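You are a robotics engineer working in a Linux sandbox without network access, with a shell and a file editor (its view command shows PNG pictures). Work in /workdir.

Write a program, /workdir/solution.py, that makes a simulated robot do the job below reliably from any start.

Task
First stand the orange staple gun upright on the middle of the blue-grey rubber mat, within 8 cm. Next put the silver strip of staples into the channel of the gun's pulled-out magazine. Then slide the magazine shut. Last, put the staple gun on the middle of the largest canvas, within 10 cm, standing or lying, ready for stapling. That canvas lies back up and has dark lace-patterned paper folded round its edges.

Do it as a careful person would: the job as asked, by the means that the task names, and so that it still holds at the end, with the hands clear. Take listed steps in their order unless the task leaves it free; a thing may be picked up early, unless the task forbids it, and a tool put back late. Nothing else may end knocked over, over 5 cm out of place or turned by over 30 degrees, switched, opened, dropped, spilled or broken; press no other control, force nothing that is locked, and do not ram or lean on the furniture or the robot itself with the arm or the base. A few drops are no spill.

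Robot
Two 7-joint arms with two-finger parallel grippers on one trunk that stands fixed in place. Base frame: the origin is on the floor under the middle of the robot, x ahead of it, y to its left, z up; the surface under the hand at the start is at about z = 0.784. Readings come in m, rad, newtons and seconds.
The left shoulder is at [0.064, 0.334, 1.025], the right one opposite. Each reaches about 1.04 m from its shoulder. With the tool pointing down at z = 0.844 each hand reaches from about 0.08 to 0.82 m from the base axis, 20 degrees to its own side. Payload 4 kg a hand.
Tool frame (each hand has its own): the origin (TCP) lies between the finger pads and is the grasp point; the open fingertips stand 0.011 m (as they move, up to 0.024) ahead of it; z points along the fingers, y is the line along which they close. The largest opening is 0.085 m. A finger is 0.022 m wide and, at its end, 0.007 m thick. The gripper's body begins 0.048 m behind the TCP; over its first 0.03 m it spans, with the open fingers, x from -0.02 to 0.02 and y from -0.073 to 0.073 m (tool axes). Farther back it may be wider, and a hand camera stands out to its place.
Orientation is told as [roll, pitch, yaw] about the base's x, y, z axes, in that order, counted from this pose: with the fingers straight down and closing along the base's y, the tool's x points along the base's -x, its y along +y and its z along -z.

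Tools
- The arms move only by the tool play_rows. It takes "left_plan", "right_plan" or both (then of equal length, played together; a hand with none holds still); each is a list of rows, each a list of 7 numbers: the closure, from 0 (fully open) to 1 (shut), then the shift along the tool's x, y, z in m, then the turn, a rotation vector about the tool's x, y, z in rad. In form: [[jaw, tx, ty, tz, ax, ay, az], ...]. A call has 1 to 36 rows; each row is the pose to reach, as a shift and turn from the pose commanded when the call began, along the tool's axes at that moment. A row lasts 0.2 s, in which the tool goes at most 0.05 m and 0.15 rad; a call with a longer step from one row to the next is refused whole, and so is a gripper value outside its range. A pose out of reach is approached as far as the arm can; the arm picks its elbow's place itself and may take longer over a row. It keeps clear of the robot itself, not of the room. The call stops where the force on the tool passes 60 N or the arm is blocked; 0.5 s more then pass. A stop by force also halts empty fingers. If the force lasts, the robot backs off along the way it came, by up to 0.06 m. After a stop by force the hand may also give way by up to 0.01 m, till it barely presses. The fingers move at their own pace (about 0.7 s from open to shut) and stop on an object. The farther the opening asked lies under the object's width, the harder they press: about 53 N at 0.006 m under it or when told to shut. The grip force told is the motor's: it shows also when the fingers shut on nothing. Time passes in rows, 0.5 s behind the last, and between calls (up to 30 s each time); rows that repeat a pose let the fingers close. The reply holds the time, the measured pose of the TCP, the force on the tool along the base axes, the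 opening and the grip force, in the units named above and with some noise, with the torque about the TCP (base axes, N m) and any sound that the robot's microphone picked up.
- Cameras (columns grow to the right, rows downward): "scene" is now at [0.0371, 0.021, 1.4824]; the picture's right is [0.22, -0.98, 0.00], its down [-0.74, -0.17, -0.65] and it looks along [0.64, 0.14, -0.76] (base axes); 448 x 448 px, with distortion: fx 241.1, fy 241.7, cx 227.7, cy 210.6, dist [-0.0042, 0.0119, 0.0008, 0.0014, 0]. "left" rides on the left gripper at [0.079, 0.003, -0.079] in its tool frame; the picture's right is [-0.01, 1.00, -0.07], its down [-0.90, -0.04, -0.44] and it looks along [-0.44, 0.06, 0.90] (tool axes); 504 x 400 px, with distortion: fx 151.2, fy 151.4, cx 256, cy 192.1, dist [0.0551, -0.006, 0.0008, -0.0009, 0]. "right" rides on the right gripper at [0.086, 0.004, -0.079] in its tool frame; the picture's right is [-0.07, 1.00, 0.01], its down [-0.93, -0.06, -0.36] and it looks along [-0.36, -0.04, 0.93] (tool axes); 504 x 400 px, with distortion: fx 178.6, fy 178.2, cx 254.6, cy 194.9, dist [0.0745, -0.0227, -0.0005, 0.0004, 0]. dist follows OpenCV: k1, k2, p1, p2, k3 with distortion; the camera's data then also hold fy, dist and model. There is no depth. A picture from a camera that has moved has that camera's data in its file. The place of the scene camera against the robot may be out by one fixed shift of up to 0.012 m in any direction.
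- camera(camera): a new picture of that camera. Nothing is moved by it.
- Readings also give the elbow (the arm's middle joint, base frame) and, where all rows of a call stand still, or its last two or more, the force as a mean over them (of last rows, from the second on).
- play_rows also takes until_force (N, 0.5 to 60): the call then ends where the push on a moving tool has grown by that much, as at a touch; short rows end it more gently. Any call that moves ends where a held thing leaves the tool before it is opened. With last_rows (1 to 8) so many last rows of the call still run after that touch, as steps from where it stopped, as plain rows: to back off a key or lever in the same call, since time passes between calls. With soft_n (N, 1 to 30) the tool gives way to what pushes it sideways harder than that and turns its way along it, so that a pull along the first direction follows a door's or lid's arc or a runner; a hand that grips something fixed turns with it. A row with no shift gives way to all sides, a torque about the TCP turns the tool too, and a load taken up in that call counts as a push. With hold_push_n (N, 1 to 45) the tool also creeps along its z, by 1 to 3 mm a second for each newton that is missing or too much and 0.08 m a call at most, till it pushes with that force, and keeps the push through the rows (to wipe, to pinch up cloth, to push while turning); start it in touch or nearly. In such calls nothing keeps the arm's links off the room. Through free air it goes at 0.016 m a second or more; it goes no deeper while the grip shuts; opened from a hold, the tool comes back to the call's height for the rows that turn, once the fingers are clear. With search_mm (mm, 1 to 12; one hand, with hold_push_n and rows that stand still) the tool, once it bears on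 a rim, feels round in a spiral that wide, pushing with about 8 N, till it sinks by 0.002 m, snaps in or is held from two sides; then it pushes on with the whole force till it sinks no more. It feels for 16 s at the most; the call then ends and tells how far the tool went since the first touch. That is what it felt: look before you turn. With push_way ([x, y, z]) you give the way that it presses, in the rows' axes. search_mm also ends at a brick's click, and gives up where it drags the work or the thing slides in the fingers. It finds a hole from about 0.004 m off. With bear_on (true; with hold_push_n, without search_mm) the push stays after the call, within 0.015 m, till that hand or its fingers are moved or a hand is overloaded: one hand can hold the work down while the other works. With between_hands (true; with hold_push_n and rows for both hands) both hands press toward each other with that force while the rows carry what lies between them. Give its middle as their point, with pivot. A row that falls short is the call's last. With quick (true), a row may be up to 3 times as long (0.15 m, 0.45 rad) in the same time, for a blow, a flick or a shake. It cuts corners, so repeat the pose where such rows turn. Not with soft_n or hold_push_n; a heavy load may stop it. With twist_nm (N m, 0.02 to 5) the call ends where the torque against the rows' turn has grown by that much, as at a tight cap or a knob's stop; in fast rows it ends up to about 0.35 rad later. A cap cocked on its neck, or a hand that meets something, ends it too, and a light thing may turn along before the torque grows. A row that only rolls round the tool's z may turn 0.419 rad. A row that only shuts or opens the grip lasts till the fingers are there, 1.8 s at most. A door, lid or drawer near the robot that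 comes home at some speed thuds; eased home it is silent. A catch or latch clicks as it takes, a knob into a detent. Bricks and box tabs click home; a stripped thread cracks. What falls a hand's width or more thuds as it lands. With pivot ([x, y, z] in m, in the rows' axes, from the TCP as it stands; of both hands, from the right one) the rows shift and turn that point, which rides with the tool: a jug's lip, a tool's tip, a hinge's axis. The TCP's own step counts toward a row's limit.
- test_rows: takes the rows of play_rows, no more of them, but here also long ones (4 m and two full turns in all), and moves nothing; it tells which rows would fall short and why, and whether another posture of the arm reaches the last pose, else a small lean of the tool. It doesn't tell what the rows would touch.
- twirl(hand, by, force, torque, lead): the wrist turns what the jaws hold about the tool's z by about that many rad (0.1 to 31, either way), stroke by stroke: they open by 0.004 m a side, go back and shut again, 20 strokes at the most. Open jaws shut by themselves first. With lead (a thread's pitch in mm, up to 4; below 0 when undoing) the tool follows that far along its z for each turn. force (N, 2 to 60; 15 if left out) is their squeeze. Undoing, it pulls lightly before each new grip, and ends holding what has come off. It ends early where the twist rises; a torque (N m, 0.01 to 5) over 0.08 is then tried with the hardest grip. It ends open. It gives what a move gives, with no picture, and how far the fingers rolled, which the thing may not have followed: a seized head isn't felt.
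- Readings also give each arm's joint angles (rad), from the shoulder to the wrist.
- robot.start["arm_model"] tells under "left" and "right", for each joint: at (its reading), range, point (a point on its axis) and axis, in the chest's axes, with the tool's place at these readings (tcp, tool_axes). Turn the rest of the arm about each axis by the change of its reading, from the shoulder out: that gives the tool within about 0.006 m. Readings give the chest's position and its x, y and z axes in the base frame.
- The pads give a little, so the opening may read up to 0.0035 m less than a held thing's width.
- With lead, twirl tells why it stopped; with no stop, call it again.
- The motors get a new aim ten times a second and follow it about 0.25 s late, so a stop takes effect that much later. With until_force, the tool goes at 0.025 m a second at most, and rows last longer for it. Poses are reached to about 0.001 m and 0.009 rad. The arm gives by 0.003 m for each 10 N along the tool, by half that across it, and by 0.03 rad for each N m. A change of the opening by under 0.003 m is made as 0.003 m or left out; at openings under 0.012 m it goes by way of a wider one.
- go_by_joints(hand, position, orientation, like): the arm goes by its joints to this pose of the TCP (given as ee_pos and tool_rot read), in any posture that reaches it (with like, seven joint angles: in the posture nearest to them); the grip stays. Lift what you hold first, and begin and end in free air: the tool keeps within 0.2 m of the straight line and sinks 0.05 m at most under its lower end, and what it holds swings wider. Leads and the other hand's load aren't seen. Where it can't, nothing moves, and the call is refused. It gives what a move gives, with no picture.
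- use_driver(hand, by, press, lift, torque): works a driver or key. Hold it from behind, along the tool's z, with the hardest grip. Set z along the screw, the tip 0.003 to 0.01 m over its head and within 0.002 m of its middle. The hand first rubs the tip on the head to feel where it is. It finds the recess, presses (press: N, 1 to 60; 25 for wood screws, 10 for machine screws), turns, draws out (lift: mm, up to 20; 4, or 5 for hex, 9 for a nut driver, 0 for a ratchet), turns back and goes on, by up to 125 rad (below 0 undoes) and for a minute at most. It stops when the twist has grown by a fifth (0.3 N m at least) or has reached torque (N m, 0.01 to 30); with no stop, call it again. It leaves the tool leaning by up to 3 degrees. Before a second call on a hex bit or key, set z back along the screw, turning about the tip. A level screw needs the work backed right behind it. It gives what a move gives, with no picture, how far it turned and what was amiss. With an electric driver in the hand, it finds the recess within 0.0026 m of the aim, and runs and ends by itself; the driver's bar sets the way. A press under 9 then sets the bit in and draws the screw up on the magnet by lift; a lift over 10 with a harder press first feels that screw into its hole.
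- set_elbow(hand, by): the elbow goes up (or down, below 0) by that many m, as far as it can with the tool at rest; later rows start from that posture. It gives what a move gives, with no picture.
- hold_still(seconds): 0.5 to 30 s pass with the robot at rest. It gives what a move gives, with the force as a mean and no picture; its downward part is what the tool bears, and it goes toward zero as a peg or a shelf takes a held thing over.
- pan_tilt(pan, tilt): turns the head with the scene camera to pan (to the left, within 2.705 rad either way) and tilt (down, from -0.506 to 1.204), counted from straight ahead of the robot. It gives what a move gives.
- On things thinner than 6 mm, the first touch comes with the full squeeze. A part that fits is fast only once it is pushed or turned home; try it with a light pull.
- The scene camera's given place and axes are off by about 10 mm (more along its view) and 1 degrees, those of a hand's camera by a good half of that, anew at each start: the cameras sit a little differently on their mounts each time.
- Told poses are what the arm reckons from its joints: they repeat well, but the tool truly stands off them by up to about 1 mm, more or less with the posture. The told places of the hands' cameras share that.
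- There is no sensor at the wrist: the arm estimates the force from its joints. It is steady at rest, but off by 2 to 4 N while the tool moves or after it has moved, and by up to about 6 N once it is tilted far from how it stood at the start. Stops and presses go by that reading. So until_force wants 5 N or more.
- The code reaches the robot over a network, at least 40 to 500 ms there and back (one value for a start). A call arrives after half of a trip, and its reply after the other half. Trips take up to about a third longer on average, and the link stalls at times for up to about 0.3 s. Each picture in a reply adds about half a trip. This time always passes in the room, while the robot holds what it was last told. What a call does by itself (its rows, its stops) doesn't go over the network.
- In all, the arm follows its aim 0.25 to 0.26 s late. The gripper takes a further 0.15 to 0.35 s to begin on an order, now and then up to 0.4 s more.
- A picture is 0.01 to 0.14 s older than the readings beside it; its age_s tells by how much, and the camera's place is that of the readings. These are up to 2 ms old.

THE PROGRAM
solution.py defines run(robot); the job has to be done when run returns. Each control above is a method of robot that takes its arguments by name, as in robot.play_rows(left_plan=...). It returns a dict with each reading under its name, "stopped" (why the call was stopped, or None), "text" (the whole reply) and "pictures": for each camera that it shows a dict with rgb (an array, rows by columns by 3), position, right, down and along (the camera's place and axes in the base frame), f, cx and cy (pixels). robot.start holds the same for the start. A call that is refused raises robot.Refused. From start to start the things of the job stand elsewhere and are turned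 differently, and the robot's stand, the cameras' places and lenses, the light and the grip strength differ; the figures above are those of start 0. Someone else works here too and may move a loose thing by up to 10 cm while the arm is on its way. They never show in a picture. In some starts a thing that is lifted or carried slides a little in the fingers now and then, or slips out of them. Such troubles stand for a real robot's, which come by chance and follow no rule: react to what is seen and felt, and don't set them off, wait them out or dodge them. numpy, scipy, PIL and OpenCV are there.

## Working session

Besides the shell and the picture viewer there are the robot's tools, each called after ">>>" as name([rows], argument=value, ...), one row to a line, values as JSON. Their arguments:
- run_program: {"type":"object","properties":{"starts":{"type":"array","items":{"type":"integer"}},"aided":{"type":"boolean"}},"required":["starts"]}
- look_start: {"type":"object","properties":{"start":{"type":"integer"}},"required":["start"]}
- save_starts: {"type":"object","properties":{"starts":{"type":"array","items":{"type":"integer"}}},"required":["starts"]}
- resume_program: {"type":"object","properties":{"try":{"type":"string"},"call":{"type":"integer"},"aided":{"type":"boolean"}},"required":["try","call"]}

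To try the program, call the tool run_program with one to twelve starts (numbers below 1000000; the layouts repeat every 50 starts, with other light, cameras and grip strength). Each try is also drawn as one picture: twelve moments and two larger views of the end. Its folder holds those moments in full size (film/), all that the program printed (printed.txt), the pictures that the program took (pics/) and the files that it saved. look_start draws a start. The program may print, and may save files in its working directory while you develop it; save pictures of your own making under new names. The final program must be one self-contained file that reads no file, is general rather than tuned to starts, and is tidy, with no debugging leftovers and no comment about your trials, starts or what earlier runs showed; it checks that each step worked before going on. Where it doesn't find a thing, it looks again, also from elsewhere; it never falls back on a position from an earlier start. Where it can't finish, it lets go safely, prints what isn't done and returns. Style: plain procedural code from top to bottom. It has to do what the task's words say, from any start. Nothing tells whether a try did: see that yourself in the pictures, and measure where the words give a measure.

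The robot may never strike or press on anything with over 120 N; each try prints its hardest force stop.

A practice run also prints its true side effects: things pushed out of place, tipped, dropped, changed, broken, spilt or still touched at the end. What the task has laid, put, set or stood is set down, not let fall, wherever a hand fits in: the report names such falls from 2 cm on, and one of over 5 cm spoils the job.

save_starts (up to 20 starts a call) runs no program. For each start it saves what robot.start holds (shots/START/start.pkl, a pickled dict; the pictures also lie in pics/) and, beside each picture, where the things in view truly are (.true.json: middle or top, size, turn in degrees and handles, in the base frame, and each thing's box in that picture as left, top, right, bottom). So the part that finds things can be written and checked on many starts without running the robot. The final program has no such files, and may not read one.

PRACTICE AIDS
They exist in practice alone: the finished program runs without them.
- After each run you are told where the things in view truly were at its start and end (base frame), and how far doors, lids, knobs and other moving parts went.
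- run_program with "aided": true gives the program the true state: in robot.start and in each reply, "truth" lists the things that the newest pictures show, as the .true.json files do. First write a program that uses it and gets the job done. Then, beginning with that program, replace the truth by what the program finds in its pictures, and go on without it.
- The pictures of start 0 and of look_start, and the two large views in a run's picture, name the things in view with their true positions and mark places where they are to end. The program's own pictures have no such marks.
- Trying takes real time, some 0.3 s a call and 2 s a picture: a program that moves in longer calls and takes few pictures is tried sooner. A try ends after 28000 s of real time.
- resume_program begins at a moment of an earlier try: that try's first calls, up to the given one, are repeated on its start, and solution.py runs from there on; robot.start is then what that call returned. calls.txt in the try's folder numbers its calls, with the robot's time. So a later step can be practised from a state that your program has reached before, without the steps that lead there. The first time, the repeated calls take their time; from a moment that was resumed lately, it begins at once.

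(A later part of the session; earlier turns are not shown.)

```bash
cd /workdir && sed -n 1,420p p3.py
```

```text
# ---------------------------------------------------------------- moving and looking
# rig holds the robot, its newest readings, and all that has been found out so far.
# A posture is (position, axes, joint angles).

FINGERTIP = 0.024
UPPER_ARM, FOREARM, HAND = 0.42, 0.314, 0.31
LOADED_REACH = 0.942
SHOULDER = np.array([0.064, -0.334, 1.025])
LEFT_SHOULDER = SHOULDER * [1, -1, 1]
HOME = {"left": ([0.33, 0.52, 1.02], axes(-Z, X), [0.6, 0.07, 0.0, 1.88, 0.0, 1.2, 0.6]),
        "right": ([0.42, -0.34, 1.02], axes(-Z, X), [0.0, 0.16, 0.0, 1.77, 0.0, 1.21, 0.0])}
OUT_OF_SIDE_GRIP = [([0.7, -0.2, 1.1], axes(X, [0, -0.91, 0.42]), [0.39, 0.55, 0.02, 2.15, -0.4, -1.15, -0.98]),
                    ([0.65, -0.34, 1.08], axes([1, 0, -1], [1, -1, 1]), [-0.07, 0.21, -0.05, 1.81, 0.0, 0.33, -0.56])]
ELBOW_OUT = ([0.5, -0.36, 1.05], axes(-Z, Y), [-0.8, 0.65, -1.34, 1.43, 0.63, 1.55, 1.07])


class Setback(Exception):
    """A step didn't work out."""


def require(condition, complaint):
    if not condition:
        raise Setback(complaint)


def hand(rig, side):
    tool = Rotation.from_euler("xyz", rig.now[side + "_tool_rot"]).as_matrix() @ DOWN
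    return np.array(rig.now[side + "_ee_pos"]), tool


def note_strip_under_hand(rig):
    """Keeps in mind where the strip left the fingers; from now on it may lie on any face."""
    position, tool = hand(rig, "left")
    rig.strip = flat(position) + (rig.table + STRIP_HEIGHT) * Z, unit(flat(tool[:, 0]))
    rig.face_in_doubt = True


def play(rig, side, shift=0 * Z, spin=0 * Z, step=0.04, **stop):
    """Shifts and turns a hand along the base's axes. Returns why it was stopped, or None."""
    count = min(36, 1 + int(max(norm(shift) / step, norm(spin) / 0.13)))
    whole = (np.array([shift, spin]) @ hand(rig, side)[1]).ravel()
    rows = [[rig.jaw[side]] + (whole * k / count).tolist() for k in range(1, count + 1)]
    rig.now = rig.robot.play_rows(**{side + "_plan": rows}, **stop)
    if rig.trail[side] and (rig.now[side + "_opening"] < 0.004 or "left the tool" in str(rig.now["stopped"])):
        rig.trail[side] = []
        if side == "left":
            note_strip_under_hand(rig)
        raise Setback(f"the {side} hand lost its hold")
    return rig.now["stopped"]


def move(rig, side, position, tool, step=0.04, slack=0.012):
    """Goes straight to a pose through free air, rolling the way round that the wrist allows."""
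    here, now = hand(rig, side)
    spin = turn_of(tool @ now.T)
    roll = spin @ now[:, 2] * (1 if side == "left" else -1)
    if abs(roll) > max(0.5, 0.9 * norm(spin)) and abs(rig.now[side + "_joint angles"][6] + roll) > np.pi + 0.1:
        spin *= 1 - 2 * np.pi / norm(spin)
    if rig.trail[side]:
        rig.trail[side].append((here, now))
    for share in ([1.0] if norm(spin) < 4.5 else [0.5, 0.5]):
        stopped = play(rig, side, share * (position - here), share * spin, step)
        require(not stopped, f"the {side} hand ran into something")
    here, now = hand(rig, side)
    require(max(norm(position - here), 0.15 * norm(turn_of(tool @ now.T))) < slack, f"the {side} hand fell short")


def settle(rig, side, position, tool):
    """Goes to a pose as exactly as the arm can. Part of each miss is chance, so only part is made up for."""
    move(rig, side, position, tool, step=0.01)
    for _ in range(4):
        here, now = hand(rig, side)
        if norm(position - here) < 0.0004 and norm(turn_of(tool @ now.T)) < 0.008:
            break
        play(rig, side, 0.6 * (position - here), 0.6 * turn_of(tool @ now.T))


def touch(rig, side, shift, force, step):
    """Moves by shift until something is in the way, and returns whether it was. A touch has to be felt twice."""
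    goal = hand(rig, side)[0] + shift
    left_to_go = np.inf
    for _ in range(8):
        stopped = play(rig, side, goal - hand(rig, side)[0], step=step, until_force=force)
        if not stopped:
            return False
        require("blocked" not in stopped, f"the {side} arm is blocked")
        before, left_to_go = left_to_go, (goal - hand(rig, side)[0]) @ unit(shift)
        if before - left_to_go < 0.0012:
            break
    return True


def rise(rig, side):
    """Lifts a hand above all that stands on the table."""
    lack = rig.table + 0.21 - hand(rig, side)[0][2]
    if lack > 0.005:
        play(rig, side, lack * Z)


def travel(rig, side, position, tool):
    """Goes up, across and down to a pose."""
    rise(rig, side)
    move(rig, side, position + max(0.0, rig.table + 0.21 - position[2]) * Z, tool)
    move(rig, side, position, tool)


def by_joints(rig, side, position, tool, joints):
    """Goes to a posture. Where the robot finds no way there, it is asked to search once more."""
    angles = Rotation.from_matrix(tool @ DOWN).as_euler("xyz")
    order = dict(hand=side, position=np.array(position).tolist(), orientation=angles.tolist(), like=joints)
    try:
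        rig.now = rig.robot.go_by_joints(**order)
    except rig.robot.Refused:
        rig.now = rig.robot.go_by_joints(**order)
    require(not rig.now["stopped"], f"the {side} arm ran into something")


def go_home(rig, side):
    rise(rig, side)
    position, tool = hand(rig, side)
    if side == "right" and tool[2, 2] > -0.6 and tool[2, 0] < 0.7:
        move(rig, side, np.array([min(position[0], 0.7), max(position[1], -0.02), rig.table + 0.28]), tool, slack=1)
        for posture in OUT_OF_SIDE_GRIP:
            by_joints(rig, side, *posture)
    elif side == "right" and tool[2, 2] > -0.6:
        by_joints(rig, side, *ELBOW_OUT)
    if norm(position - HOME[side][0]) > 0.005:
        by_joints(rig, side, *HOME[side])


def set_jaws(rig, side, closure):
    rig.jaw[side], rig.trail[side] = closure, []
    play(rig, side)


def grasp(rig, side):
    """Shuts the jaws and returns the width that they hold. From here on the hand's trail is kept."""
    set_jaws(rig, side, 1.0)
    require(rig.now[side + "_opening"] > 0.004, f"the {side} hand shut on nothing")
    rig.trail[side] = [hand(rig, side)]
    return rig.now[side + "_opening"]


def open_by(rig, side, spare):
    set_jaws(rig, side, max(0.0, 1 - (rig.now[side + "_opening"] + spare) / 0.085))


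def release(rig, side, spare):
    """Opens the jaws by so much, and draws the hand straight back."""
    open_by(rig, side, spare)
    play(rig, side, -0.06 * hand(rig, side)[1][:, 2], step=0.015)


def let_go(rig, side):
    """Takes what a hand holds back the way it came, sets it down, and takes the hand out of the way."""
    if rig.trail[side]:
        for pose in rig.trail[side][:0:-1]:
            move(rig, side, *pose, step=0.02, slack=1)
        touch(rig, side, -0.08 * Z, 7, 0.003)
        open_by(rig, side, 0.009)
    if hand(rig, side)[0][2] < rig.table + 0.17:
        release(rig, side, max(0.0, (0.02 if side == "left" else 0.046) - rig.now[side + "_opening"]))
    go_home(rig, side)


def picture(rig, side, shots=1):
    """The view of a hand's camera; the mean of several shots has less grain."""
    rig.now = rig.robot.hold_still(seconds=0.5)
    taken = [rig.robot.camera(camera=side)["pictures"][side] for _ in range(shots)]
    mean = np.mean([shot["rgb"] for shot in taken], 0).round()
    view = corrected(make_view(dict(taken[-1], rgb=mean)), rig.error[side])
    view["free"] = past_gripper(view, *hand(rig, side), rig.now[side + "_opening"])
    mark_orange(view)
    return view


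def leaning(ahead, tilt):
    """A tool that points down, tilted by so many degrees toward ahead, where its camera is."""
    return axes(np.sin(np.radians(tilt)) * ahead - np.cos(np.radians(tilt)) * Z, ahead)


def look_at(rig, side, spot, distance, facing, tilt, shots=1):
    """A hand's picture of a spot on the table, from a distance, facing and tilted by so many degrees."""
    tool = leaning(heading(np.radians(facing)), tilt)
    rig.jaw[side] = 0.0
    move(rig, side, flat(spot) + rig.table * Z - tool @ [0.08 - 0.14 * distance, 0, distance - 0.08], tool, slack=1)
    return picture(rig, side, shots)


# ---------------------------------------------------------------- finding the things

SURVEY = {"left": [((0.45, 0.12), 0.32, -80, 15), ((0.42, 0.30), 0.20, -80, 0), ((0.36, 0.25), 0.25, 0, -15),
                   ((0.58, 0.25), 0.28, 0, 30), ((0.45, 0.20), 0.20, 90, -10), ((0.42, 0.36), 0.28, 90, 20)],
          "right": [((0.52, -0.14), 0.30, 80, 20), ((0.61, -0.23), 0.30, 0, 30), ((0.47, -0.31), 0.20, 0, -15),
                    ((0.49, -0.17), 0.20, -60, -10), ((0.49, -0.23), 0.28, -80, 12)]}


def survey(rig):
    """Looks over the table with each hand, which also tells how its camera sits and how high the table is."""
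    for side in HOME:
        by_joints(rig, side, *HOME[side])
    views, heights = [], []
    for side, looks in SURVEY.items():
        taken = [look_at(rig, side, *look) for look in looks]
        error, height, agreeing = calibrate(taken, rig.table)
        require(agreeing > 40, f"the {side} camera shows too little of the table")
        rig.error[side] = rig.error[side] + error
        views += [corrected(view, error) for view in taken]
        heights.append(height)
        go_home(rig, side)
    rig.table, rig.views = np.mean(heights), views


def in_reach(spot):
    return np.clip(spot, [0.35, -0.5, 0], [1.0, 0.3, 2])


def find_gun(rig):
    """Looks for the gun where it was last seen, then all over the table. Returns the view that shows it."""
    last_seen = [at(rig.gun, GUN_MIDDLE)] if rig.gun else []
    looks = [(0.0, 0, 12), (-0.15, 70, 20), (0.0, -35, 30)]
    if rig.gun and stands(rig.gun):
        looks = looks[1:] + looks[:1]
    for spot in last_seen + [(0.5, -0.25, 0), (0.5, 0.1, 0), (0.8, 0.0, 0)]:
        for ahead, facing, tilt in looks:
            view = look_at(rig, "right", in_reach(spot) + ahead * X, 0.38, facing, tilt if spot[0] < 0.68 else 35)
            gun, match = search_gun(view, rig.table)
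            if match > 0.74:
                rig.gun = gun
                return view
            if match > 0.55:
                spot = at(gun, GUN_MIDDLE)
    raise Setback("the staple gun can't be found")


def find_flat_thing(rig, thing, x, views=()):
    """(middle, angle) of the mat or the canvas: from the views at hand, else from looks across the table at x."""
    for y, facing in product((0.0, -0.25, 0.25), (15, -25)):
        spot = np.array([x, y, rig.table + thing.height])
        if not views:
            spot = find_rectangle([look_at(rig, "right", spot, 0.42, facing, 35)], thing, spot, 0.3)[0]
            views = [look_at(rig, "right", in_reach(spot), 0.38, facing, 35)]
        middle, angle, score = find_rectangle(views, thing, spot, 0.3)
        if score > thing.least:
            return middle, angle
        views = ()
    raise Setback(f"the {thing.name} can't be found")


def follow(view, thing, place):
    """The place of the mat or the canvas, renewed if the view shows that it has been moved."""
    there, nearby = (find_rectangle([view], thing, place[0], reach) for reach in (0.01, 0.13))
    return nearby[:2] if nearby[2] > max(0.5, there[2] + 0.17) else place


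def likely_strips(rig, views, centre, half):
    """(middle, direction) of what may be the strip within the left hand's reach, the likeliest first."""
    found = find_strips(views, flat(centre) + (rig.table + STRIP_HEIGHT) * Z, half, 30)
    return [(middle, heading(angle)) for middle, angle, score in found
            if score > 0.18 and middle[0] > 0.24 and norm(flat(middle - LEFT_SHOULDER)) < 0.7][:4]


# ---------------------------------------------------------------- carrying the gun
# A grip is the pose of the right tool in the gun's own axes.

THICKNESS = 0.025
BASE_HEIGHT = 0.046
HEAD_GRIP = np.array([-0.068, 0.0, 0.065]), axes([0.927, 0, -0.375], Z)
LEVER_FROM_FRONT = np.array([-0.022, 0.0, 0.131]), HEAD_GRIP[1]
LEVER_FROM_ABOVE = np.array([-0.002, 0.0, 0.136]), axes(-Z, -X)


def upright(origin, angle):
    return origin, axes(Z, heading(angle))


def upper_side(gun):
    return np.sign(gun[1][2, 1])


def gap(points, gun, start, end):
    """Least level distance from points to a stretch of the gun's length."""
    local = within((gun[0], axes(Z, gun[1][:, 0])), np.reshape(points, (-1, 3)))
    return np.hypot(local[:, 0] - np.clip(local[:, 0], start, end), local[:, 1]).min(initial=1.0)


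def room_at_strip(gun, middle, way):
    """How far the left hand stays from the standing gun as it takes the strip with its camera toward way."""
    side = np.cross(Z, way)
    body = middle + np.array([0.025 * side, -0.025 * side, -0.003 * way, 0.075 * way])
    tips = middle + np.array([0.02 * way, -0.02 * way, 0.015 * side, -0.015 * side])
    return min(gap(body, gun, -0.08, 0.1) - 0.06, gap(tips, gun, 0.0, 0.2) - 0.018)


def place_on_mat(rig):
    """A pose near the mat's middle, magazine to the left, that both arms reach and that leaves room round it."""
    middle, angle = rig.mat
    clutter = find_clutter(rig.views, middle + 0.1 * Y)
    clutter = clutter[norm(within(rig.gun, clutter) - [0.06, 0, 0.04], axis=1) > 0.19]

    def worth(gun):
        room = min(0.03, gap(clutter, gun, -0.1, 0.24) - 0.02)
        if rig.strip:
            room += min(0.025, max(room_at_strip(gun, rig.strip[0], sign * rig.strip[1]) for sign in (1, -1)))
        cramp = max(0, 0.067 - at(gun, [0, 0.323, 0])[0]) + max(0, 0.32 - norm(at(gun, [-0.4, 0, 0.19]) - SHOULDER))
        return 3 * room - 2 * cramp - 0.5 * norm(at(gun, [0.015, 0, 0]) - middle) - 0.06 * abs(gun[1][0, 0])

    offsets = [d for d in level_grid(0 * Z, 0.05, 0.01).reshape(-1, 3)
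               if norm(d) < 0.051 and abs(d @ heading(angle + np.pi / 2)) < 0.045]
    return max((upright(middle + d, a) for d, a in product(offsets, np.radians(range(70, 101, 5)))), key=worth)


def place_on_canvas(rig, grip):
    """A pose near the canvas's middle that the loaded arm reaches and in which the gun fits inside the frame."""
    middle, angle = rig.canvas
    box = list(product((-0.093, 0.108), (-0.013, 0.013), (0.0, 0.15)))
    roll, height = (0.0, 0.0) if stands(rig.gun) else (upper_side(rig.gun) * np.pi / 2, 0.014)
    back_to_front = np.pi * (grip[1][0, 2] < 0)

    def worth(gun):
        corners = within(upright(middle, angle), at(gun, box))
        position, tool = compose(gun, grip)
        wrist = position - HAND * tool[:, 2]
        strain = max(0.0, norm(flat(position - SHOULDER)) - LOADED_REACH, norm(flat(wrist - SHOULDER)) - 0.69)
        off_middle = norm(flat(at(gun, GUN_MIDDLE) - middle))
        return -min(np.abs(corners[:, :2]).max(), 0.125) - 5 * strain - 0.1 * off_middle

    facings = azimuth(middle - SHOULDER) + back_to_front + np.radians(range(-20, 26, 5))
    frames = [turn(facing * Z) @ turn(roll * X) for facing in facings]
    spots = level_grid(flat(middle) + (rig.table + height) * Z, 0.06, 0.005).reshape(-1, 3)
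    return max(((spot - flat(frame @ GUN_MIDDLE), frame) for spot, frame in product(spots, frames)), key=worth)


def come_up_to_gun(rig, grip, short):
    """Brings the right hand just short of a grip, and makes sure that the gun is still there."""
    for _ in range(3):
        position, tool = compose(rig.gun, grip)
        move(rig, "right", position - short * tool[:, 2], tool)
        rig.gun, match = fit_resting_gun(picture(rig, "right"), rig.gun)
        require(match > 0.68, "the gun is no longer where it was seen")
        if norm(at(rig.gun, grip[0]) - position) < 0.004:
            break


def grip_gun(rig, grip, width):
    blocked = touch(rig, "right", at(rig.gun, grip[0]) - hand(rig, "right")[0], 10, 0.005)
    require(not blocked or norm(at(rig.gun, grip[0]) - hand(rig, "right")[0]) < 0.004, "the fingers met something")
    require(abs(grasp(rig, "right") - width) < 0.007, "the fingers didn't get round the gun")
    rig.grip = grip


def held_gun(rig):
    return compose(hand(rig, "right"), inverse(rig.grip))


def check_grip(rig):
    """Looks how the handle sits in the fingers now. Returns whether it has stayed put."""
    view = picture(rig, "right")
    before = held_gun(rig)
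    gun, match = fit_gun(view, before, [0.008, 0.008, 0.003, 0.15, 0.08, 0.15], at(rig.grip, [0, 0, 0.005]))
    if match < 0.6:
        return True
    rig.grip = compose(inverse(gun), hand(rig, "right"))
    return norm(gun[0] - before[0]) < 0.007 and norm(turn_of(gun[1] @ before[1].T)) < 0.07


def carry_to(rig, origin, frame):
    move(rig, "right", *compose((origin, frame), rig.grip), step=0.025)


def lower_gun(rig, place):
    require(touch(rig, "right", (place[0][2] - 0.015 - held_gun(rig)[0][2]) * Z, 7, 0.003), "nothing bears the gun")
    rig.gun = held_gun(rig)


def leave_gun(rig, spare):
    release(rig, "right", spare)
    for side in HOME:
        go_home(rig, side)


def handle_grip(gun):
    """The grip on the lying gun's handle from straight above."""
    side = upper_side(gun)
    return np.array([0.008, side * 0.013, 0.09]), axes(-side * Y, side * np.array([-0.906, 0, 0.423]))


def base_grip(gun):
    """The grip on the lying gun's base, with the fingers slanting away from the robot so that they reach far."""
    side, away = upper_side(gun), np.sign((gun[0] - SHOULDER) @ gun[1][:, 0])
    return np.array([-0.012, side * 0.012, 0.0235]), axes([0.79 * away, -0.62 * side, 0], side * Y)


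def open_round_handle(rig, grip):
    """Opens the fingers while they go back to where they first took the handle; farther up they catch on the lever."""
    rear, stages = rig.gun[1][:, 0], np.linspace(0.65, 0.46, 6)
    for _ in range(4):
        back = rig.gun[1] @ ((grip[0] - within(rig.gun, hand(rig, "right")[0])) * [1, 0, 1])
        if abs(back @ rear) < 0.006:
            return set_jaws(rig, "right", stages[-1])
        for closure in stages:
            rig.jaw["right"], rig.trail["right"] = min(closure, rig.jaw["right"]), []
            play(rig, "right", back / len(stages))
        dragged = rig.gun[0] + flat(back) / 2, rig.gun[1]
        rig.gun, _ = fit_gun(picture(rig, "right"), dragged, [0.01, 0.003, 0.002, 0.02, 0.02, 0.03])
    raise Setback("a finger is caught under the lever")


def stand_up_by_handle(rig, place):
    """Takes the lying gun by its handle, rolls it upright and stands it at a place."""
    grip, frame = handle_grip(rig.gun), axes(Z, upper_side(rig.gun) * Y)
    rig.jaw["right"] = 0.48
    come_up_to_gun(rig, grip, 0.045)
    grip_gun(rig, grip, THICKNESS)
    play(rig, "right", 0.04 * Z, step=0.02)
    check_grip(rig)
    for stage in (([0.505, -0.19, rig.table + 0.04], turn(np.pi / 4 * Y) @ frame),
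                  ([0.563, max(-0.11, place[0][1] - 0.11), rig.table + 0.045], frame),
```

```bash
cd /workdir && sed -n 421,810p p3.py
```

```text
                  (place[0] + 0.039 * Z, place[1])):
        for _ in range(3):
            carry_to(rig, *stage)
            if check_grip(rig):
                break
    lower_gun(rig, place)
    open_round_handle(rig, grip)
    leave_gun(rig, 0.0)


def level_elbow(rig):
    """Keeps the right elbow just under shoulder height: clear of the table, and with the wrist bent."""
    lack = SHOULDER[2] - 0.02 - rig.now["right_elbow"][2]
    if abs(lack) > 0.03:
        rig.now = rig.robot.set_elbow(hand="right", by=lack)


def elbow_out_posture(position, tool):
    """The posture for a pose of the right hand in which the elbow points outward, at shoulder height."""
    wrist = position - HAND * tool[:, 2] - SHOULDER
    inward = np.arccos(np.clip((wrist @ wrist + FOREARM ** 2 - UPPER_ARM ** 2) / (2 * FOREARM * norm(wrist)), -1, 1))
    twist = float(np.arctan2(0.5, np.sin(azimuth(tool[:, 2]) - azimuth(wrist) - inward)))
    return position, tool, [-0.8, 1.55, -1.7, 2.0, twist, 0.8, 1.55 - twist]


def come_from_front(rig, grip):
    """Brings the right hand before the gun's near end, with the elbow out."""
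    position, tool = compose(rig.gun, grip)
    short = 0.138 + grip[0][0] if stands(rig.gun) else 0.06
    before = flat(position - (short + 0.05) * tool[:, 2]) + (rig.table + 0.175) * Z
    for posture in (ELBOW_OUT, elbow_out_posture(before, tool)):
        by_joints(rig, "right", *posture)
    rig.jaw["right"] = 0.2
    level_elbow(rig)
    come_up_to_gun(rig, grip, short)
    level_elbow(rig)


def carry_level(rig, grip, place):
    """Takes the gun as it stands or lies, by a grip in which it hangs level, and sets it down at a place."""
    from_front = grip is not LEVER_FROM_ABOVE
    if from_front:
        come_from_front(rig, grip)
    else:
        rig.jaw["right"] = 0.2
        come_up_to_gun(rig, grip, 0.07)
    grip_gun(rig, grip, THICKNESS if stands(rig.gun) else BASE_HEIGHT)
    play(rig, "right", 0.03 * Z, step=0.01)
    origin, frame = rig.gun
    swing = turn_of(place[1] @ frame.T)[2] * Z
    for rest in (1, 0.65, 0.3, 0):
        if from_front:
            level_elbow(rig)
        carry_to(rig, place[0] + rest * flat(origin - place[0]) + 0.055 * Z, turn(-rest * swing) @ place[1])
    lower_gun(rig, place)
    leave_gun(rig, 0.03 if stands(rig.gun) else 0.016)


# ---------------------------------------------------------------- working the magazine

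FINE_SHOTS = 4


def reach_for_cap(rig, behind, closure):
    """The right hand holds the gun's head, and the left fingertips stand so far behind the gun's middle."""
    gun, tool = rig.gun, leaning(rig.gun[1][:, 0], -22)
    come_from_front(rig, HEAD_GRIP)
    require(norm(rig.gun[0] - gun[0]) < 0.015, "the gun is no longer where it stood")
    rig.jaw["left"] = closure
    for height, step in ((0.05, 0.04), (0.014, 0.015)):
        move(rig, "left", at(gun, [behind, 0, height]) - tool @ [-0.011, 0, FINGERTIP], tool, step)
    grip_gun(rig, HEAD_GRIP, THICKNESS)


def pull_magazine(rig, lack, force):
    rear = rig.gun[1][:, 0]
    reach_for_cap(rig, max(0.1, CHANNEL_END - lack - 0.001), 0.45)
    set_jaws(rig, "left", 0.8)
    play(rig, "left", (lack + 0.004) * rear, step=0.004, until_force=force)
    release(rig, "left", 0.02)
    leave_gun(rig, 0.03)


def look_from_behind(rig):
    """Measures the standing gun from above its magazine, closer and closer. Returns the closest view."""
    rig.jaw["left"] = 0.0
    for go, spot, swing, shots in ((travel, [0.21, 0, 0.2], 0.05, 1), (move, [0.165, 0, 0.08], 0.01, FINE_SHOTS)):
        go(rig, "left", at(rig.gun, spot), axes(-Z, rig.gun[1][:, 0]))
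        view = picture(rig, "left", shots)
        gun, match = fit_gun(view, rig.gun, [0.02, 0.02, 0.001, 0.005, 0.005, swing])
        require(match > 0.55, "the gun is no longer where it stood")
        rig.gun = upright(flat(gun[0]) + rig.mat[0][2] * Z, azimuth(gun[1][:, 0]))
    return view


def look_into_channel(rig):
    """Returns whether the strip lies in the channel. A magazine that has slid in is first pulled out again."""
    for allowed, force in ((0.0045, 15), (0.0065, 25), (0.0065, 45)):
        view = look_from_behind(rig)
        gun, score = centre_on_channel(view, rig.gun, 0.014, 0.06)
        lack = CHANNEL_END - channel_end(view, gun)
        if lack < allowed:
            require(score > 1.4, "the open channel doesn't show")
            rig.gun = gun
            return speckle_in_channel(view, gun) > 0.007
        pull_magazine(rig, lack, force)
    raise Setback("the magazine doesn't come right out")


# ---------------------------------------------------------------- handling the strip

LEFT_FIELD = np.array([0.5, 0.25, 0.0])
STRIP_JUTS = 0.004
OVER_CHANNEL = 0.152


def hover_over_strip(rig, middle, way):
    """Closes in on what may be the strip, and measures it from just above. Returns whether it is the strip."""
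    def worth(d):
        room = min(room_at_strip(rig.gun, middle + k * rig.gun[1][:, 0], d) for k in (0, 0.05, 0.1, 0.2))
        return min(room, 0.03) + 0.003 * d @ heading(1.0)

    way = max((way, -way), key=worth)
    if room_at_strip(rig.gun, middle, way) < -0.025:
        return False
    rig.jaw["left"] = 0.68
    travel(rig, "left", middle + 0.11 * Z, axes(-Z, way))
    for least, height in ((0.28, 0.04), (0.45, None)):
        view = without_magazine(picture(rig, "left", FINE_SHOTS), rig.gun)
        middle, angle, score = find_strips([view], middle, 0.02)[0]
        if score < least or abs(heading(angle) @ way) < 0.9:
            return False
        way = heading(angle) * np.sign(heading(angle) @ way)
        rig.strip = middle, way
        rig.cramped = room_at_strip(rig.gun, middle, way) < 0
        require(not rig.cramped, "the strip lies too close to the gun")
        if height:
            move(rig, "left", middle + height * Z, axes(-Z, way))
    rig.face_in_doubt |= score < 0.9
    return True


def find_strip(rig):
    """Ends just above the strip. Where it isn't found, the hand looks round its last place, then farther."""
    if rig.strip and hover_over_strip(rig, *rig.strip):
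        return
    last_seen = [(rig.strip[0], 0.14)] if rig.strip else []
    for centre, half in last_seen + [(at(rig.gun, [0.22, 0, 0]), 0.14), (LEFT_FIELD, 0.32)]:
        rise(rig, "left")
        looks = [(centre + (half - 0.14) * heading(np.radians(a)) / 2, 0.29, a, 5) for a in (90, 10, -70)]
        views = [without_magazine(look_at(rig, "left", *look, FINE_SHOTS), rig.gun) for look in looks]
        if any(hover_over_strip(rig, *guess) for guess in likely_strips(rig, views, centre, half)):
            return
    raise Setback("the strip of staples can't be found")


def grasp_strip(rig):
    """Grasps the strip by its sides, with its lower half jutting out below the fingertips. Returns its width."""
    find_strip(rig)
    middle, way = rig.strip
    tool = axes(-Z, way)
    settle(rig, "left", middle + 0.005 * way + (FINGERTIP + 0.011) * Z, tool)
    require(touch(rig, "left", -0.03 * Z, 6, 0.002), "the table isn't felt under the strip")
    position = hand(rig, "left")[0]
    if abs(position[2] - FINGERTIP - rig.table) < 0.003:
        rig.gun = flat(rig.gun[0]) + (position[2] - FINGERTIP + MAT.height) * Z, rig.gun[1]
    settle(rig, "left", position + STRIP_JUTS * Z, tool)
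    width = grasp(rig, "left")
    require(0.007 < width < 0.0135, "the fingers don't hold the strip by its sides")
    return width


def crown_is_up(rig):
    """Lets go of the lying strip and feels with one fingertip whether it is closed on top."""
    position, tool = hand(rig, "left")
    open_by(rig, "left", 0.007)
    move(rig, "left", position + 0.009 * Z, tool, step=0.01)
    settle(rig, "left", position + (rig.now["left_opening"] / 2 + 0.0033) * tool[:, 1] + 0.009 * Z, tool)
    touch(rig, "left", -0.01 * Z, 6, 0.001)
    return hand(rig, "left")[0][2] > position[2] + 0.0015


def lift_strip(rig):
    """Lifts the held strip and takes it clear of the gun."""
    position, tool = hand(rig, "left")
    play(rig, "left", (rig.table + 0.067 - position[2]) * Z, step=0.015)
    u, w, height = within(rig.gun, hand(rig, "left")[0])
    if u < 0.23:
        move(rig, "left", at(rig.gun, [0.24, np.clip(w, -0.12, 0.12), height]), tool, step=0.03)


def take_strip(rig):
    """Picks the strip up. Returns whether its crown is up."""
    right_way_up = grasp_strip(rig) > 0.0098
    if right_way_up and rig.face_in_doubt:
        closed = crown_is_up(rig)
        right_way_up = grasp_strip(rig) > 0.0098 and closed
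    lift_strip(rig)
    return right_way_up


def free_spot(rig):
    """A spot on the bare table with room for the left hand to lean over to the left."""
    field = LEFT_FIELD + rig.table * Z
    clutter = find_clutter(rig.views, field + 0.08 * Y)

    def room(spot):
        near_gun = gap(np.linspace(spot - 0.1 * Y, spot, 5), rig.gun, -0.1, 0.2)
        near_mat = gap(spot, upright(*rig.mat), -0.11, 0.11) - 0.03
        near_clutter = gap(clutter, upright(spot, np.pi / 2), 0.0, 0.18)
        return min(0.09, near_gun, near_mat, near_clutter) - 0.05 * norm(spot - field)

    spots = level_grid(field, 0.22, 0.02).reshape(-1, 3)
    return max(spots[(np.abs(spots[:, 0] - 0.47) < 0.12) & (within(rig.gun, spots)[:, 0] > 0.14)], key=room)


def lay_strip_aside(rig):
    """Lays the held strip down where there is room. Returns the spot on the table."""
    spot, way = free_spot(rig), np.copysign(1, hand(rig, "left")[1][0, 0]) * X
    move(rig, "left", spot + 0.005 * way + 0.067 * Z, axes(-Z, way), step=0.03)
    require(touch(rig, "left", -0.05 * Z, 6, 0.003), "the table isn't felt under the strip")
    spot = hand(rig, "left")[0] - 0.005 * way - (FINGERTIP + STRIP_JUTS) * Z
    note_strip_under_hand(rig)
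    release(rig, "left", 0.015)
    return spot


def roll_strip(rig):
    """Lays the held strip aside, takes it by its ends and rolls it on to its next face."""
    first, last, pinch = leaning(-Y, -17), leaning(-Y, 70), [-0.004, 0, 0.021]
    spot = lay_strip_aside(rig)
    rig.jaw["left"] = 0.05
    move(rig, "left", spot + 0.04 * Z - first @ pinch, first)
    settle(rig, "left", spot + 0.004 * Z - first @ pinch, first)
    require(grasp(rig, "left") > 0.05, "the fingers don't hold the strip by its ends")
    for tool in (first, last):
        move(rig, "left", spot + 0.02 * Z - tool @ pinch, tool, step=0.01)
    require(touch(rig, "left", -0.03 * Z, 6, 0.002), "the table isn't felt under the strip")
    open_by(rig, "left", 0.012)
    go_home(rig, "left")


def clear_channel(rig):
    """Pinches just over the channel's walls. A strip that sticks up there isn't seated, and is laid aside."""
    tool = axes(-Z, rig.gun[1][:, 0])
    for height in WALL_TOP + np.arange(-0.002, 0.005, 0.001):
        set_jaws(rig, "left", 0.2)
        settle(rig, "left", at(rig.gun, [OVER_CHANNEL, 0, height + FINGERTIP]), tool)
        set_jaws(rig, "left", 1.0)
        if not 0.015 < rig.now["left_opening"] < 0.019:
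            break
    if rig.now["left_opening"] > 0.004:
        grasp(rig, "left")
        lift_strip(rig)
        lay_strip_aside(rig)


def seat_strip(rig):
    """Brings the strip in from behind the magazine, lines it up by sight and lets go once it is in the channel."""
    height, tool = within(rig.gun, hand(rig, "left")[0])[2], axes(-Z, rig.gun[1][:, 0])
    move(rig, "left", at(rig.gun, [0.24, 0, height]), tool, step=0.03)
    for aside in (0.0, 0.0, 0.001, -0.001):
        move(rig, "left", at(rig.gun, [OVER_CHANNEL, 0, height]), tool, step=0.02)
        view = picture(rig, "left", FINE_SHOTS)
        outline = at(hand(rig, "left"), list(product((-0.04, 0.03), (-0.0065, 0.0065), (0.02, 0.028))))
        cv2.fillConvexPoly(view["free"], cv2.convexHull(np.round(project(view, outline)).astype(np.int32)), 0)
        rig.gun, score = centre_on_channel(view, rig.gun, 0.005, 0.0)
        require(score > 1.1, "the channel doesn't show under the strip")
        seat = at(rig.gun, [OVER_CHANNEL, aside, WALL_TOP + FINGERTIP + 0.0005])
        settle(rig, "left", seat + (STRIP_JUTS + 0.002) * Z, tool)
        touch(rig, "left", (seat[2] - hand(rig, "left")[0][2]) * Z, 7, 0.001)
        if hand(rig, "left")[0][2] < seat[2] + 0.0012:
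            note_strip_under_hand(rig)
            return release(rig, "left", 0.009)
    raise Setback("the strip doesn't sink into the channel")


# ---------------------------------------------------------------- the job

STEPS = ["standing the gun on the mat", "loading the strip", "shutting the magazine", "putting the gun on the canvas"]


def ready_on_mat(rig):
    """Whether the gun stands on the mat's middle with its magazine toward the left hand."""
    return stands(rig.gun) and norm(flat(rig.gun[0] - rig.mat[0])) < 0.07 and rig.gun[1][1, 0] > 0.85


def bring_to_mat(rig):
    origin, frame = place_on_mat(rig)
    if stands(rig.gun):
        carry_level(rig, LEVER_FROM_ABOVE, (origin, frame))
    else:
        stand_up_by_handle(rig, (origin, frame if upper_side(rig.gun) > 0 else turn(np.pi * Z) @ frame))


def stand_gun_on_mat(rig):
    for _ in range(4):
        rig.mat = follow(find_gun(rig), MAT, rig.mat)
        if ready_on_mat(rig) and not rig.cramped:
            return go_home(rig, "right")
        bring_to_mat(rig)
        rig.cramped = False
    raise Setback("the gun doesn't stand on the middle of the mat")


def load_strip(rig):
    loaded = look_into_channel(rig)
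    if rig.face_in_doubt and gap(rig.strip[0], rig.gun, 0.1, 0.21) < 0.025:
        clear_channel(rig)
        loaded = look_into_channel(rig)
    if loaded:
        return
    for _ in range(9):
        if take_strip(rig):
            seat_strip(rig)
            return require(look_into_channel(rig), "the strip doesn't lie flat in the channel")
        roll_strip(rig)
    raise Setback("the strip doesn't come to lie with its crown up")


def shut_magazine(rig):
    """Pushes the magazine's cap home, harder each time until the catch clicks."""
    rear = rig.gun[1][:, 0]
    reach_for_cap(rig, 0.215, 1.0)
    start = hand(rig, "left")[0]
    for way, force in ((0.107, 15), (0.112, 25), (0.12, 45)):
        play(rig, "left", ((start - hand(rig, "left")[0]) @ rear - way) * rear, step=0.005, until_force=force)
        rig.shut = "click" in rig.now["text"]
        if rig.shut:
            break
    play(rig, "left", 0.06 * rear, step=0.02)
    leave_gun(rig, 0.03)
    require(rig.shut, "the magazine didn't click shut")


def put_gun_on_canvas(rig):
    """A gun that offers no grip from the robot's side is first stood on the mat again."""
    rig.canvas = find_flat_thing(rig, CANVAS, 0.83)
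    for times_set_down in range(5):
        rig.canvas = follow(find_gun(rig), CANVAS, rig.canvas)
        if times_set_down and norm(flat(at(rig.gun, GUN_MIDDLE) - rig.canvas[0])) < 0.085:
            return go_home(rig, "right")
        outward = flat(rig.gun[0] - SHOULDER)
        if stands(rig.gun):
            grip, offered = LEVER_FROM_FRONT, outward @ rig.gun[1][:, 0] > 0
        else:
            grip, offered = base_grip(rig.gun), norm(outward) > 0.62
        if offered:
            carry_level(rig, grip, place_on_canvas(rig, grip))
        else:
            bring_to_mat(rig)
    raise Setback("the gun isn't on the middle of the canvas")


def do_job(rig):
    if not rig.views:
        survey(rig)
        rig.strip = next(iter(likely_strips(rig, rig.views, LEFT_FIELD, 0.32)), None)
    if not rig.mat:
        rig.mat = find_flat_thing(rig, MAT, 0.47, rig.views)
    if not rig.shut:
        rig.done = 0
        stand_gun_on_mat(rig)
        rig.done = 1
        load_strip(rig)
        rig.done = 2
        shut_magazine(rig)
    rig.done = 3
    put_gun_on_canvas(rig)


def run(robot):
    rig = SimpleNamespace(robot=robot, now=robot.start, table=0.784, jaw={"left": 0.0, "right": 0.0},
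                          trail={"left": [], "right": []}, error=dict.fromkeys(HOME, np.zeros(6)),
                          views=[], strip=None, mat=None, canvas=None, gun=None, grip=None,
                          face_in_doubt=False, cramped=False, shut=False, done=0)
    for _ in range(14):
        try:
            return do_job(rig)
        except (Setback, robot.Refused) as why:
            print(f"Setback while {STEPS[rig.done]}: {why}")
        for side in ("left", "right", "left", "right"):
            try:
                let_go(rig, side)
            except (Setback, robot.Refused) as why:
                print(f"While taking the {side} hand away: {why}")
    print("Not done: " + ", ".join(STEPS[rig.done:]))
```

```bash
cd /workdir && cat dbg.py && cat pre.py && cat e14.py && cat lg.sh mg.sh sm.sh && ls runs | tail -8 && grep -n "shut on nothing" runs/060*/printed.txt | head
```

```text
import pickle, time, traceback
np.set_printoptions(precision=4, suppress=True, linewidth=220)
def _f(x):
    if isinstance(x, dict): return 'view%s' % x.get('n', '') if 'rgb' in x else 'dict'
    if isinstance(x, (tuple, list)): return '(' + ' '.join(_f(y) for y in x) + ')'
    if isinstance(x, np.ndarray):
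        if x.shape == (3, 3): return 'rpy' + str(np.round(Rotation.from_matrix(x).as_euler('xyz', degrees=True), 1))
        return str(x) if x.size < 9 else 'arr%d' % len(x)
    if isinstance(x, float): return '%.4f' % x
    return str(x)
class Spy:
    def __init__(s, robot): s.r = robot; s.start = robot.start; s.Refused = robot.Refused; s.n = 0; s.last = robot.start; s.stack = []
    def __getattr__(s, name):
        def call(**kw):
            if 'HOOK' in globals(): HOOK(s, name, kw)
            try: r = getattr(s.r, name)(**kw)
            except s.Refused as e: print('REFUSED', name, {k: v for k, v in kw.items() if 'plan' not in k}, e); raise
            s.n += 1
            if name == 'camera':
                d = dict(s.last); d.update(r); d['error'] = dict(s.rig.error); d['table'] = s.rig.table
                pickle.dump(d, open('s%03d_%s.pkl' % (s.n, s.stack[-1] if s.stack else ''), 'wb'))
                if 'truth' in r:
                    t = r['truth']; T = {x['name']: x for x in (t.get('things', t) if isinstance(t, dict) else t)}
                    o = ''
                    if all(k in T for k in ('staple gun', 'staple magazine', 'staple gun lever')):
                        U = unit(T['staple magazine']['axis']); V = unit(np.cross(U, T['staple gun lever']['axis']))
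                        o += _f((np.array(T['staple gun']['centre']) - 0.0595 * V, np.column_stack([U, np.cross(V, U), V])))
                    for k in ('strip of staples', 'silicone iron rest', 'large canvas'):
                        if k in T: o += ' %s %s %s/%s' % (k[:5], T[k]['centre'], T[k]['yaw'], T[k].get('tilt'))
                    print('   %d pic %s TRUE %s' % (s.n, kw['camera'], o))
                return r
            s.last = r
            h = kw.get('hand') or ('left' if 'left_plan' in kw else 'right' if 'right_plan' in kw else None)
            if h and name != 'test_rows':
                print('   %d %s %s t%.0f %s F%s o%.4f/%.0f q%s el%.2f %s %s %s' % (s.n, name[:6], h[0].upper(), r['time_s'], r[h + '_ee_pos'], r[h + '_ft_force'], r[h + '_opening'], r[h + '_finger_force'], np.round(r[h + '_joint angles'], 2), r[h + '_elbow'][2], kw.get('until_force', ''), (r['stopped'] or '')[:70], [x for x in r['text'].split('\n') if 'heard' in x] or ''))
            return r
        return call
def _wrap(name):
    g = globals(); f = g[name]
    def w(*a, **k):
        if a and isinstance(a[0], SimpleNamespace): SPY.rig = a[0]
        SPY.stack.append(name); t = time.process_time()
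        try: r = f(*a, **k)
        finally: SPY.stack.pop()
        print('>', '/'.join(SPY.stack[-1:] + [name]), _f(r), '%.1fs' % (time.process_time() - t)); return r
    g[name] = w
for _n in '''survey calibrate search_gun fit_resting_gun find_rectangle find_strips centre_on_channel speckle_in_channel channel_end clear_channel lay_strip_aside pull_magazine find_gun find_flat_thing follow place_on_mat place_on_canvas
 crown_is_up free_spot roll_strip come_up_to_gun check_grip leave_gun look_into_channel hover_over_strip find_strip take_strip seat_strip shut_magazine put_gun_on_canvas let_go do_job'''.split(): _wrap(_n)
_fit = fit_gun
def fit_gun(*a, **k):
    r = _fit(*a, **k)
    if SPY.stack[-1] != 'fit_resting_gun': print('> fit', SPY.stack[-1], _f(r), 'guess', _f(a[1]))
    return r
_frg = fit_resting_gun
def fit_resting_gun(view, guess):
    if SPY.stack[-1] != 'search_gun': return _frg(view, guess)
    import io, contextlib
    with contextlib.redirect_stdout(io.StringIO()): return _frg(view, guess)
_run = run
def run(robot):
    global SPY
    SPY = Spy(robot); pickle.dump(robot.start, open('start.pkl', 'wb'))
    try: _run(SPY)
    except Exception: print(traceback.format_exc())
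    print('END t', SPY.last['time_s'], 'calls', SPY.n)
    print(' ' * 2600)
# usage: pre.py run > prelude that defines prepare(rig)
import sys,glob,pickle,numpy as np
run='runs/'+sys.argv[1]
r=pickle.load(open(sorted(glob.glob(run+'/s[0-9]*.pkl'))[-1],'rb'))
print(f'''

def prepare(rig):
    SPY.rig = rig; SPY.stack.append('x')
    rig.error = {{k: np.array(v) for k, v in { {k:v.tolist() for k,v in r['error'].items()} }.items()}}
    rig.table = {float(r['table'])}
    rig.now = rig.robot.hold_still(seconds=0.5)


def true_gun(rig, cam='left'):
    r = rig.robot.camera(camera=cam)
    t = r['truth']; T = {{x['name']: x for x in (t.get('things', t) if isinstance(t, dict) else t)}}
    U = unit(T['staple magazine']['axis']); V = unit(np.cross(U, T['staple gun lever']['axis']))
    print('LEVER', T['staple gun lever'].get('now'))
    return np.array(T['staple gun']['centre']) - 0.0595 * V, np.column_stack([U, np.cross(V, U), V])
''')

DROPS = [(0.15, 0.0, 25), (0.185, 0.0, 0), (0.16, -0.007, 5), (0.152, 0.004, 0), (0.152, 0.0, 0)]
_seat = seat_strip
def seat_strip(rig):
    if not DROPS:
        return _seat(rig)
    u, w, a = DROPS.pop(0)
    print('DROP', u, w, a)
    height, tool = within(rig.gun, hand(rig, "left")[0])[2], axes(-Z, turn(np.radians(a) * Z) @ rig.gun[1][:, 0])
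    move(rig, "left", at(rig.gun, [0.24, 0, height]), tool, step=0.03)
    move(rig, "left", at(rig.gun, [u, w, height]), tool, step=0.02)
    set_jaws(rig, 'left', 0.7); note_strip_under_hand(rig)
    raise Setback('dropped on purpose')
def do_job(rig):
    if not rig.views:
        prepare(rig)
        rig.views = [look_at(rig, 'left', *l) for l in SURVEY['left']]
        rig.gun = upright(np.array([0.36, -0.1, rig.table + 0.006]), 1.5)
        rig.strip = next(iter(likely_strips(rig, rig.views, LEFT_FIELD, 0.32)), None)
        go_home(rig, 'left')
        rig.mat = find_flat_thing(rig, MAT, 0.47, rig.views)
    stand_gun_on_mat(rig)
    load_strip(rig)
#!/bin/bash
# lg.sh run from to : compact log between call numbers
awk -v a=$2 -v b=$3 '/^   [0-9]+ /{n=$1} n>=a && n<=b' /workdir/runs/$1/printed.txt | sed 's/ silic.*large/ large/; s/strip \[[^]]*\] [^ ]*//; s/play_r //; s/stopped in row/row/; s/ (right hand)//; s/ (left hand)//' | grep -v -E "^> .* (None|view|True|False) [0-9.]*s$" | cut -c1-${4:-190}
#!/bin/bash
# margins
for d in /workdir/runs/$1_*; do f=$d/printed.txt
x=$(grep -E "speckle_in_channel" $f | awk '{printf "%.1f ", $3*1000}'); c=$(grep -E "centre_on_channel" $f | sed 's/.*\]) //; s/).*//' | awk '{printf "%.1f ", $1}')
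g=$(grep -E "search_gun|fit_resting_gun|^> fit look" $f | sed 's/ guess.*//; s/.*\]) //; s/).*//' | awk '{printf "%.2f ", $1}')
h=$(grep -E "^> .*/find_strips" $f | sed 's/^[^]]*\] //; s/).*//' | awk '{printf "%.2f ", $2}')
k=$(grep -E "survey/calibrate" $f | sed 's/.*\] //; s/).*//' | awk '{printf "%s ", $2}')
echo "${d##*start} cal $k| strip $h| sp $x| ch $c| gun $g"; grep -E "^(Setback|While|Not done|Traceback|REFUSED|[A-Za-z]*Error)" $f | cut -c1-160; done
#!/bin/bash
# summary of runs
for d in $(ls -d /workdir/runs/$1_* | sort -t t -k3 -n); do echo "== $(basename $d)"; grep -E "^(Setback|While|Not done|END|Traceback|REFUSED|[A-Za-z]*Error)" $d/printed.txt | cut -c1-220; done
057_start20713
057_start20817
057_start20920
057_start21021
057_start21123
058_start20510
059_start20304
060_start20304
254:Setback while standing the gun on the mat: the left hand shut on nothing
341:Setback while standing the gun on the mat: the left hand shut on nothing
399:Setback while standing the gun on the mat: the left hand shut on nothing
456:Setback while standing the gun on the mat: the left hand shut on nothing
544:Setback while standing the gun on the mat: the left hand shut on nothing
```

```bash
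cd /workdir && sed -n 225,275p runs/060_start20304/printed.txt | cut -c1-170; head -5 runs/060_start20304/calls.txt; wc -l runs/060_start20304/calls.txt
```

```text
> look_into_channel/centre_on_channel (([ 0.3703 -0.0827  0.792 ] rpy[ 0.   0.  99.5]) 2.6473) 0.4s
> look_into_channel/channel_end 0.1910 0.0s
> look_into_channel/speckle_in_channel 0.0017147064 0.0s
> x/look_into_channel False 0.5s
   184 play_r L t418 [0.3435, 0.0791, 0.9959] F[-0.8, 1.2, 0.7] o0.0272/0 q[ 0.83  0.22  0.12  1.78 -0.02  1.15 -2.42] el1.44   
   185 play_r L t423 [0.4539, 0.0298, 0.9963] F[-0.5, 1.8, 0.6] o0.0272/0 q[ 0.46  0.5  -0.3   1.38  0.15  1.29 -0.15] el1.39   
   186 play_r L t424 [0.453, 0.029, 0.9038] F[-1.2, 2.3, 0.8] o0.0272/0 q[ 0.48  0.6  -0.28  1.54  0.18  1.03 -0.18] el1.37   
   188 pic left TRUE ([ 0.37   -0.084   0.7915] rpy[ 0.   0.  99.2]) strip [0.449, 0.032, 0.79] 55.0/0 silic [0.353, -0.088, 0.789] 101.0/0 large [0.833, 0.012, 0.794] -6
   189 pic left TRUE ([ 0.37   -0.084   0.7915] rpy[ 0.   0.  99.2]) strip [0.449, 0.032, 0.79] 55.0/0 silic [0.353, -0.088, 0.789] 101.0/0 large [0.833, 0.012, 0.794] -6
   190 pic left TRUE ([ 0.37   -0.084   0.7915] rpy[ 0.   0.  99.2]) strip [0.449, 0.032, 0.79] 55.0/0 silic [0.353, -0.088, 0.789] 101.0/0 large [0.833, 0.012, 0.794] -6
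   191 pic left TRUE ([ 0.37   -0.084   0.7915] rpy[ 0.   0.  99.2]) strip [0.449, 0.032, 0.79] 55.0/0 silic [0.353, -0.088, 0.789] 101.0/0 large [0.833, 0.012, 0.794] -6
> hover_over_strip/find_strips (([0.4492 0.0311 0.794 ] 2.5831 0.7830)) 2.4s
   192 play_r L t430 [0.4498, 0.0312, 0.8334] F[-0.1, 2.2, 0.8] o0.0272/0 q[ 0.5   0.68 -0.24  1.65  0.2   0.83 -0.26] el1.35   
   194 pic left TRUE ([ 0.37   -0.084   0.7915] rpy[ 0.   0.  99.2]) strip [0.449, 0.032, 0.79] 55.0/0 silic [0.353, -0.088, 0.789] 101.0/0 large [0.833, 0.012, 0.794] -6
   195 pic left TRUE ([ 0.37   -0.084   0.7915] rpy[ 0.   0.  99.2]) strip [0.449, 0.032, 0.79] 55.0/0 silic [0.353, -0.088, 0.789] 101.0/0 large [0.833, 0.012, 0.794] -6
   196 pic left TRUE ([ 0.37   -0.084   0.7915] rpy[ 0.   0.  99.2]) strip [0.449, 0.032, 0.79] 55.0/0 silic [0.353, -0.088, 0.789] 101.0/0 large [0.833, 0.012, 0.794] -6
   197 pic left TRUE ([ 0.37   -0.084   0.7915] rpy[ 0.   0.  99.2]) strip [0.449, 0.032, 0.79] 55.0/0 silic [0.353, -0.088, 0.789] 101.0/0 large [0.833, 0.012, 0.794] -6
> hover_over_strip/find_strips (([0.4556 0.0271 0.794 ] 2.5133 1.0371)) 2.5s
> find_strip/hover_over_strip True 5.0s
> take_strip/find_strip None 5.0s
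   198 play_r L t435 [0.4594, 0.0241, 0.8291] F[-0.6, 1.1, 0.3] o0.0272/0 q[ 0.49  0.71 -0.26  1.6   0.22  0.85 -0.2 ] el1.34   
   199 play_r L t438 [0.4595, 0.0238, 0.8157] F[-0.6, 1.9, 2.7] o0.0272/0 q[ 0.49  0.74 -0.25  1.61  0.22  0.82 -0.2 ] el1.34 6 stopped in row 10 (left hand): the force o
   200 play_r L t439 [0.4598, 0.0236, 0.8157] F[-0.3, 1.9, 1.6] o0.0272/0 q[ 0.49  0.74 -0.25  1.61  0.22  0.82 -0.2 ] el1.34 6 stopped in row 3 (left hand): the force on
   201 play_r L t440 [0.4593, 0.0237, 0.8196] F[0.4, 0.7, 1.0] o0.0272/0 q[ 0.5   0.73 -0.25  1.6   0.22  0.84 -0.2 ] el1.34   
   202 play_r L t441 [0.4593, 0.024, 0.8193] F[0.1, 1.0, 0.7] o0.0272/0 q[ 0.5   0.73 -0.24  1.6   0.22  0.84 -0.21] el1.34   
   203 play_r L t442 [0.4594, 0.0241, 0.8195] F[0.1, 1.0, 0.7] o0.0272/0 q[ 0.5   0.73 -0.24  1.6   0.22  0.84 -0.21] el1.34   
   204 play_r L t443 [0.4603, 0.0234, 0.8205] F[-0.3, 1.4, 2.1] o0.0272/0 q[ 0.5   0.73 -0.25  1.61  0.22  0.83 -0.21] el1.34   
   205 play_r L t444 [0.46, 0.0233, 0.8189] F[-0.7, 1.7, 1.2] o0.0272/0 q[ 0.5   0.73 -0.25  1.61  0.22  0.83 -0.21] el1.34   
   206 play_r L t445 [0.46, 0.0234, 0.8189] F[-0.8, 1.7, 1.2] o0.0000/57 q[ 0.5   0.73 -0.25  1.61  0.22  0.83 -0.21] el1.34   
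Setback while standing the gun on the mat: the left hand shut on nothing
   207 play_r L t446 [0.46, 0.0234, 0.8189] F[-0.7, 1.7, 1.2] o0.0198/0 q[ 0.5   0.73 -0.25  1.61  0.22  0.83 -0.21] el1.34   
   208 play_r L t449 [0.4599, 0.0232, 0.8788] F[0.1, 1.4, 0.7] o0.0198/0 q[ 0.49  0.64 -0.27  1.55  0.19  0.98 -0.18] el1.36   
   209 play_r L t450 [0.4599, 0.0239, 0.9965] F[-0.8, 1.2, 0.3] o0.0198/0 q[ 0.48  0.52 -0.29  1.35  0.15  1.29 -0.14] el1.39   
   210 go_by_ L t453 [0.3298, 0.5202, 1.0196] F[-1.8, 1.2, -0.8] o0.0198/0 q[-0.05  0.09  0.62  1.87 -0.05  1.2   0.69] el1.44   
> x/let_go None 0.0s
> x/let_go None 0.0s
> x/let_go None 0.0s
> x/let_go None 0.0s
   211 play_r R t456 [0.1761, -0.2033, 1.0588] F[-0.5, -1.0, 0.0] o0.0851/0 q[ 0.31 -0.58 -0.    2.24 -0.28  1.27  0.96] el1.38   
   213 pic right TRUE ([ 0.37   -0.084   0.7915] rpy[ 0.   0.  99.2]) strip [0.449, 0.032, 0.79] 55.0/0 silic [0.353, -0.088, 0.789] 101.0/0 large [0.833, 0.012, 0.794] -
> find_gun/search_gun (([ 0.3715 -0.0846  0.79  ] rpy[-0.5 -0.3 99.5]) 0.8627) 0.4s
> x/find_gun view 0.4s
> follow/find_rectangle ([ 0.358 -0.088  0.792] 0.1745 0.5105) 0.5s
> follow/find_rectangle ([ 0.358 -0.088  0.792] 0.1745 0.5105) 0.6s
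> x/follow ([ 0.35  -0.084  0.792] 0.1745) 1.1s
   214 go_by_ R t462 [0.4203, -0.34, 1.0197] F[-0.2, -1.7, -0.6] o0.0851/0 q[ 0.02  0.16  0.07  1.78 -0.02  1.21  0.05] el1.44   
   215 play_r L t467 [0.3361, 0.1217, 0.996] F[-1.1, 0.9, 1.0] o0.0851/0 q[ 0.78  0.14  0.16  1.87 -0.02  1.13 -2.36] el1.44   
   216 play_r L t469 [0.336, 0.1206, 0.9909] F[-1.0, 0.2, 1.2] o0.0851/0 q[ 0.78  0.15  0.16  1.89 -0.03  1.1  -2.35] el1.44   
   218 pic left TRUE ([ 0.37   -0.084   0.7915] rpy[ 0.   0.  99.2]) strip [0.449, 0.032, 0.79] 55.0/0 silic [0.353, -0.088, 0.789] 101.0/0 large [0.833, 0.012, 0.794] -6
> fit look_into_channel (([ 0.3702 -0.0826  0.7906] rpy[-0.4 -0.3 99.1]) 0.8399) guess ([ 0.3715 -0.0846  0.79  ] rpy[-0.5 -0.3 99.5])
   219 play_r L t472 [0.3437, 0.0801, 0.8716] F[-0.9, 1.8, 1.8] o0.0851/0 q[ 0.81  0.4   0.13  1.99 -0.07  0.76 -2.37] el1.41   
1 6.1 s go_by_joints
2 14.0 s go_by_joints
3 17.0 s play_rows
4 18.1 s hold_still
5 18.2 s camera
651 runs/060_start20304/calls.txt
```

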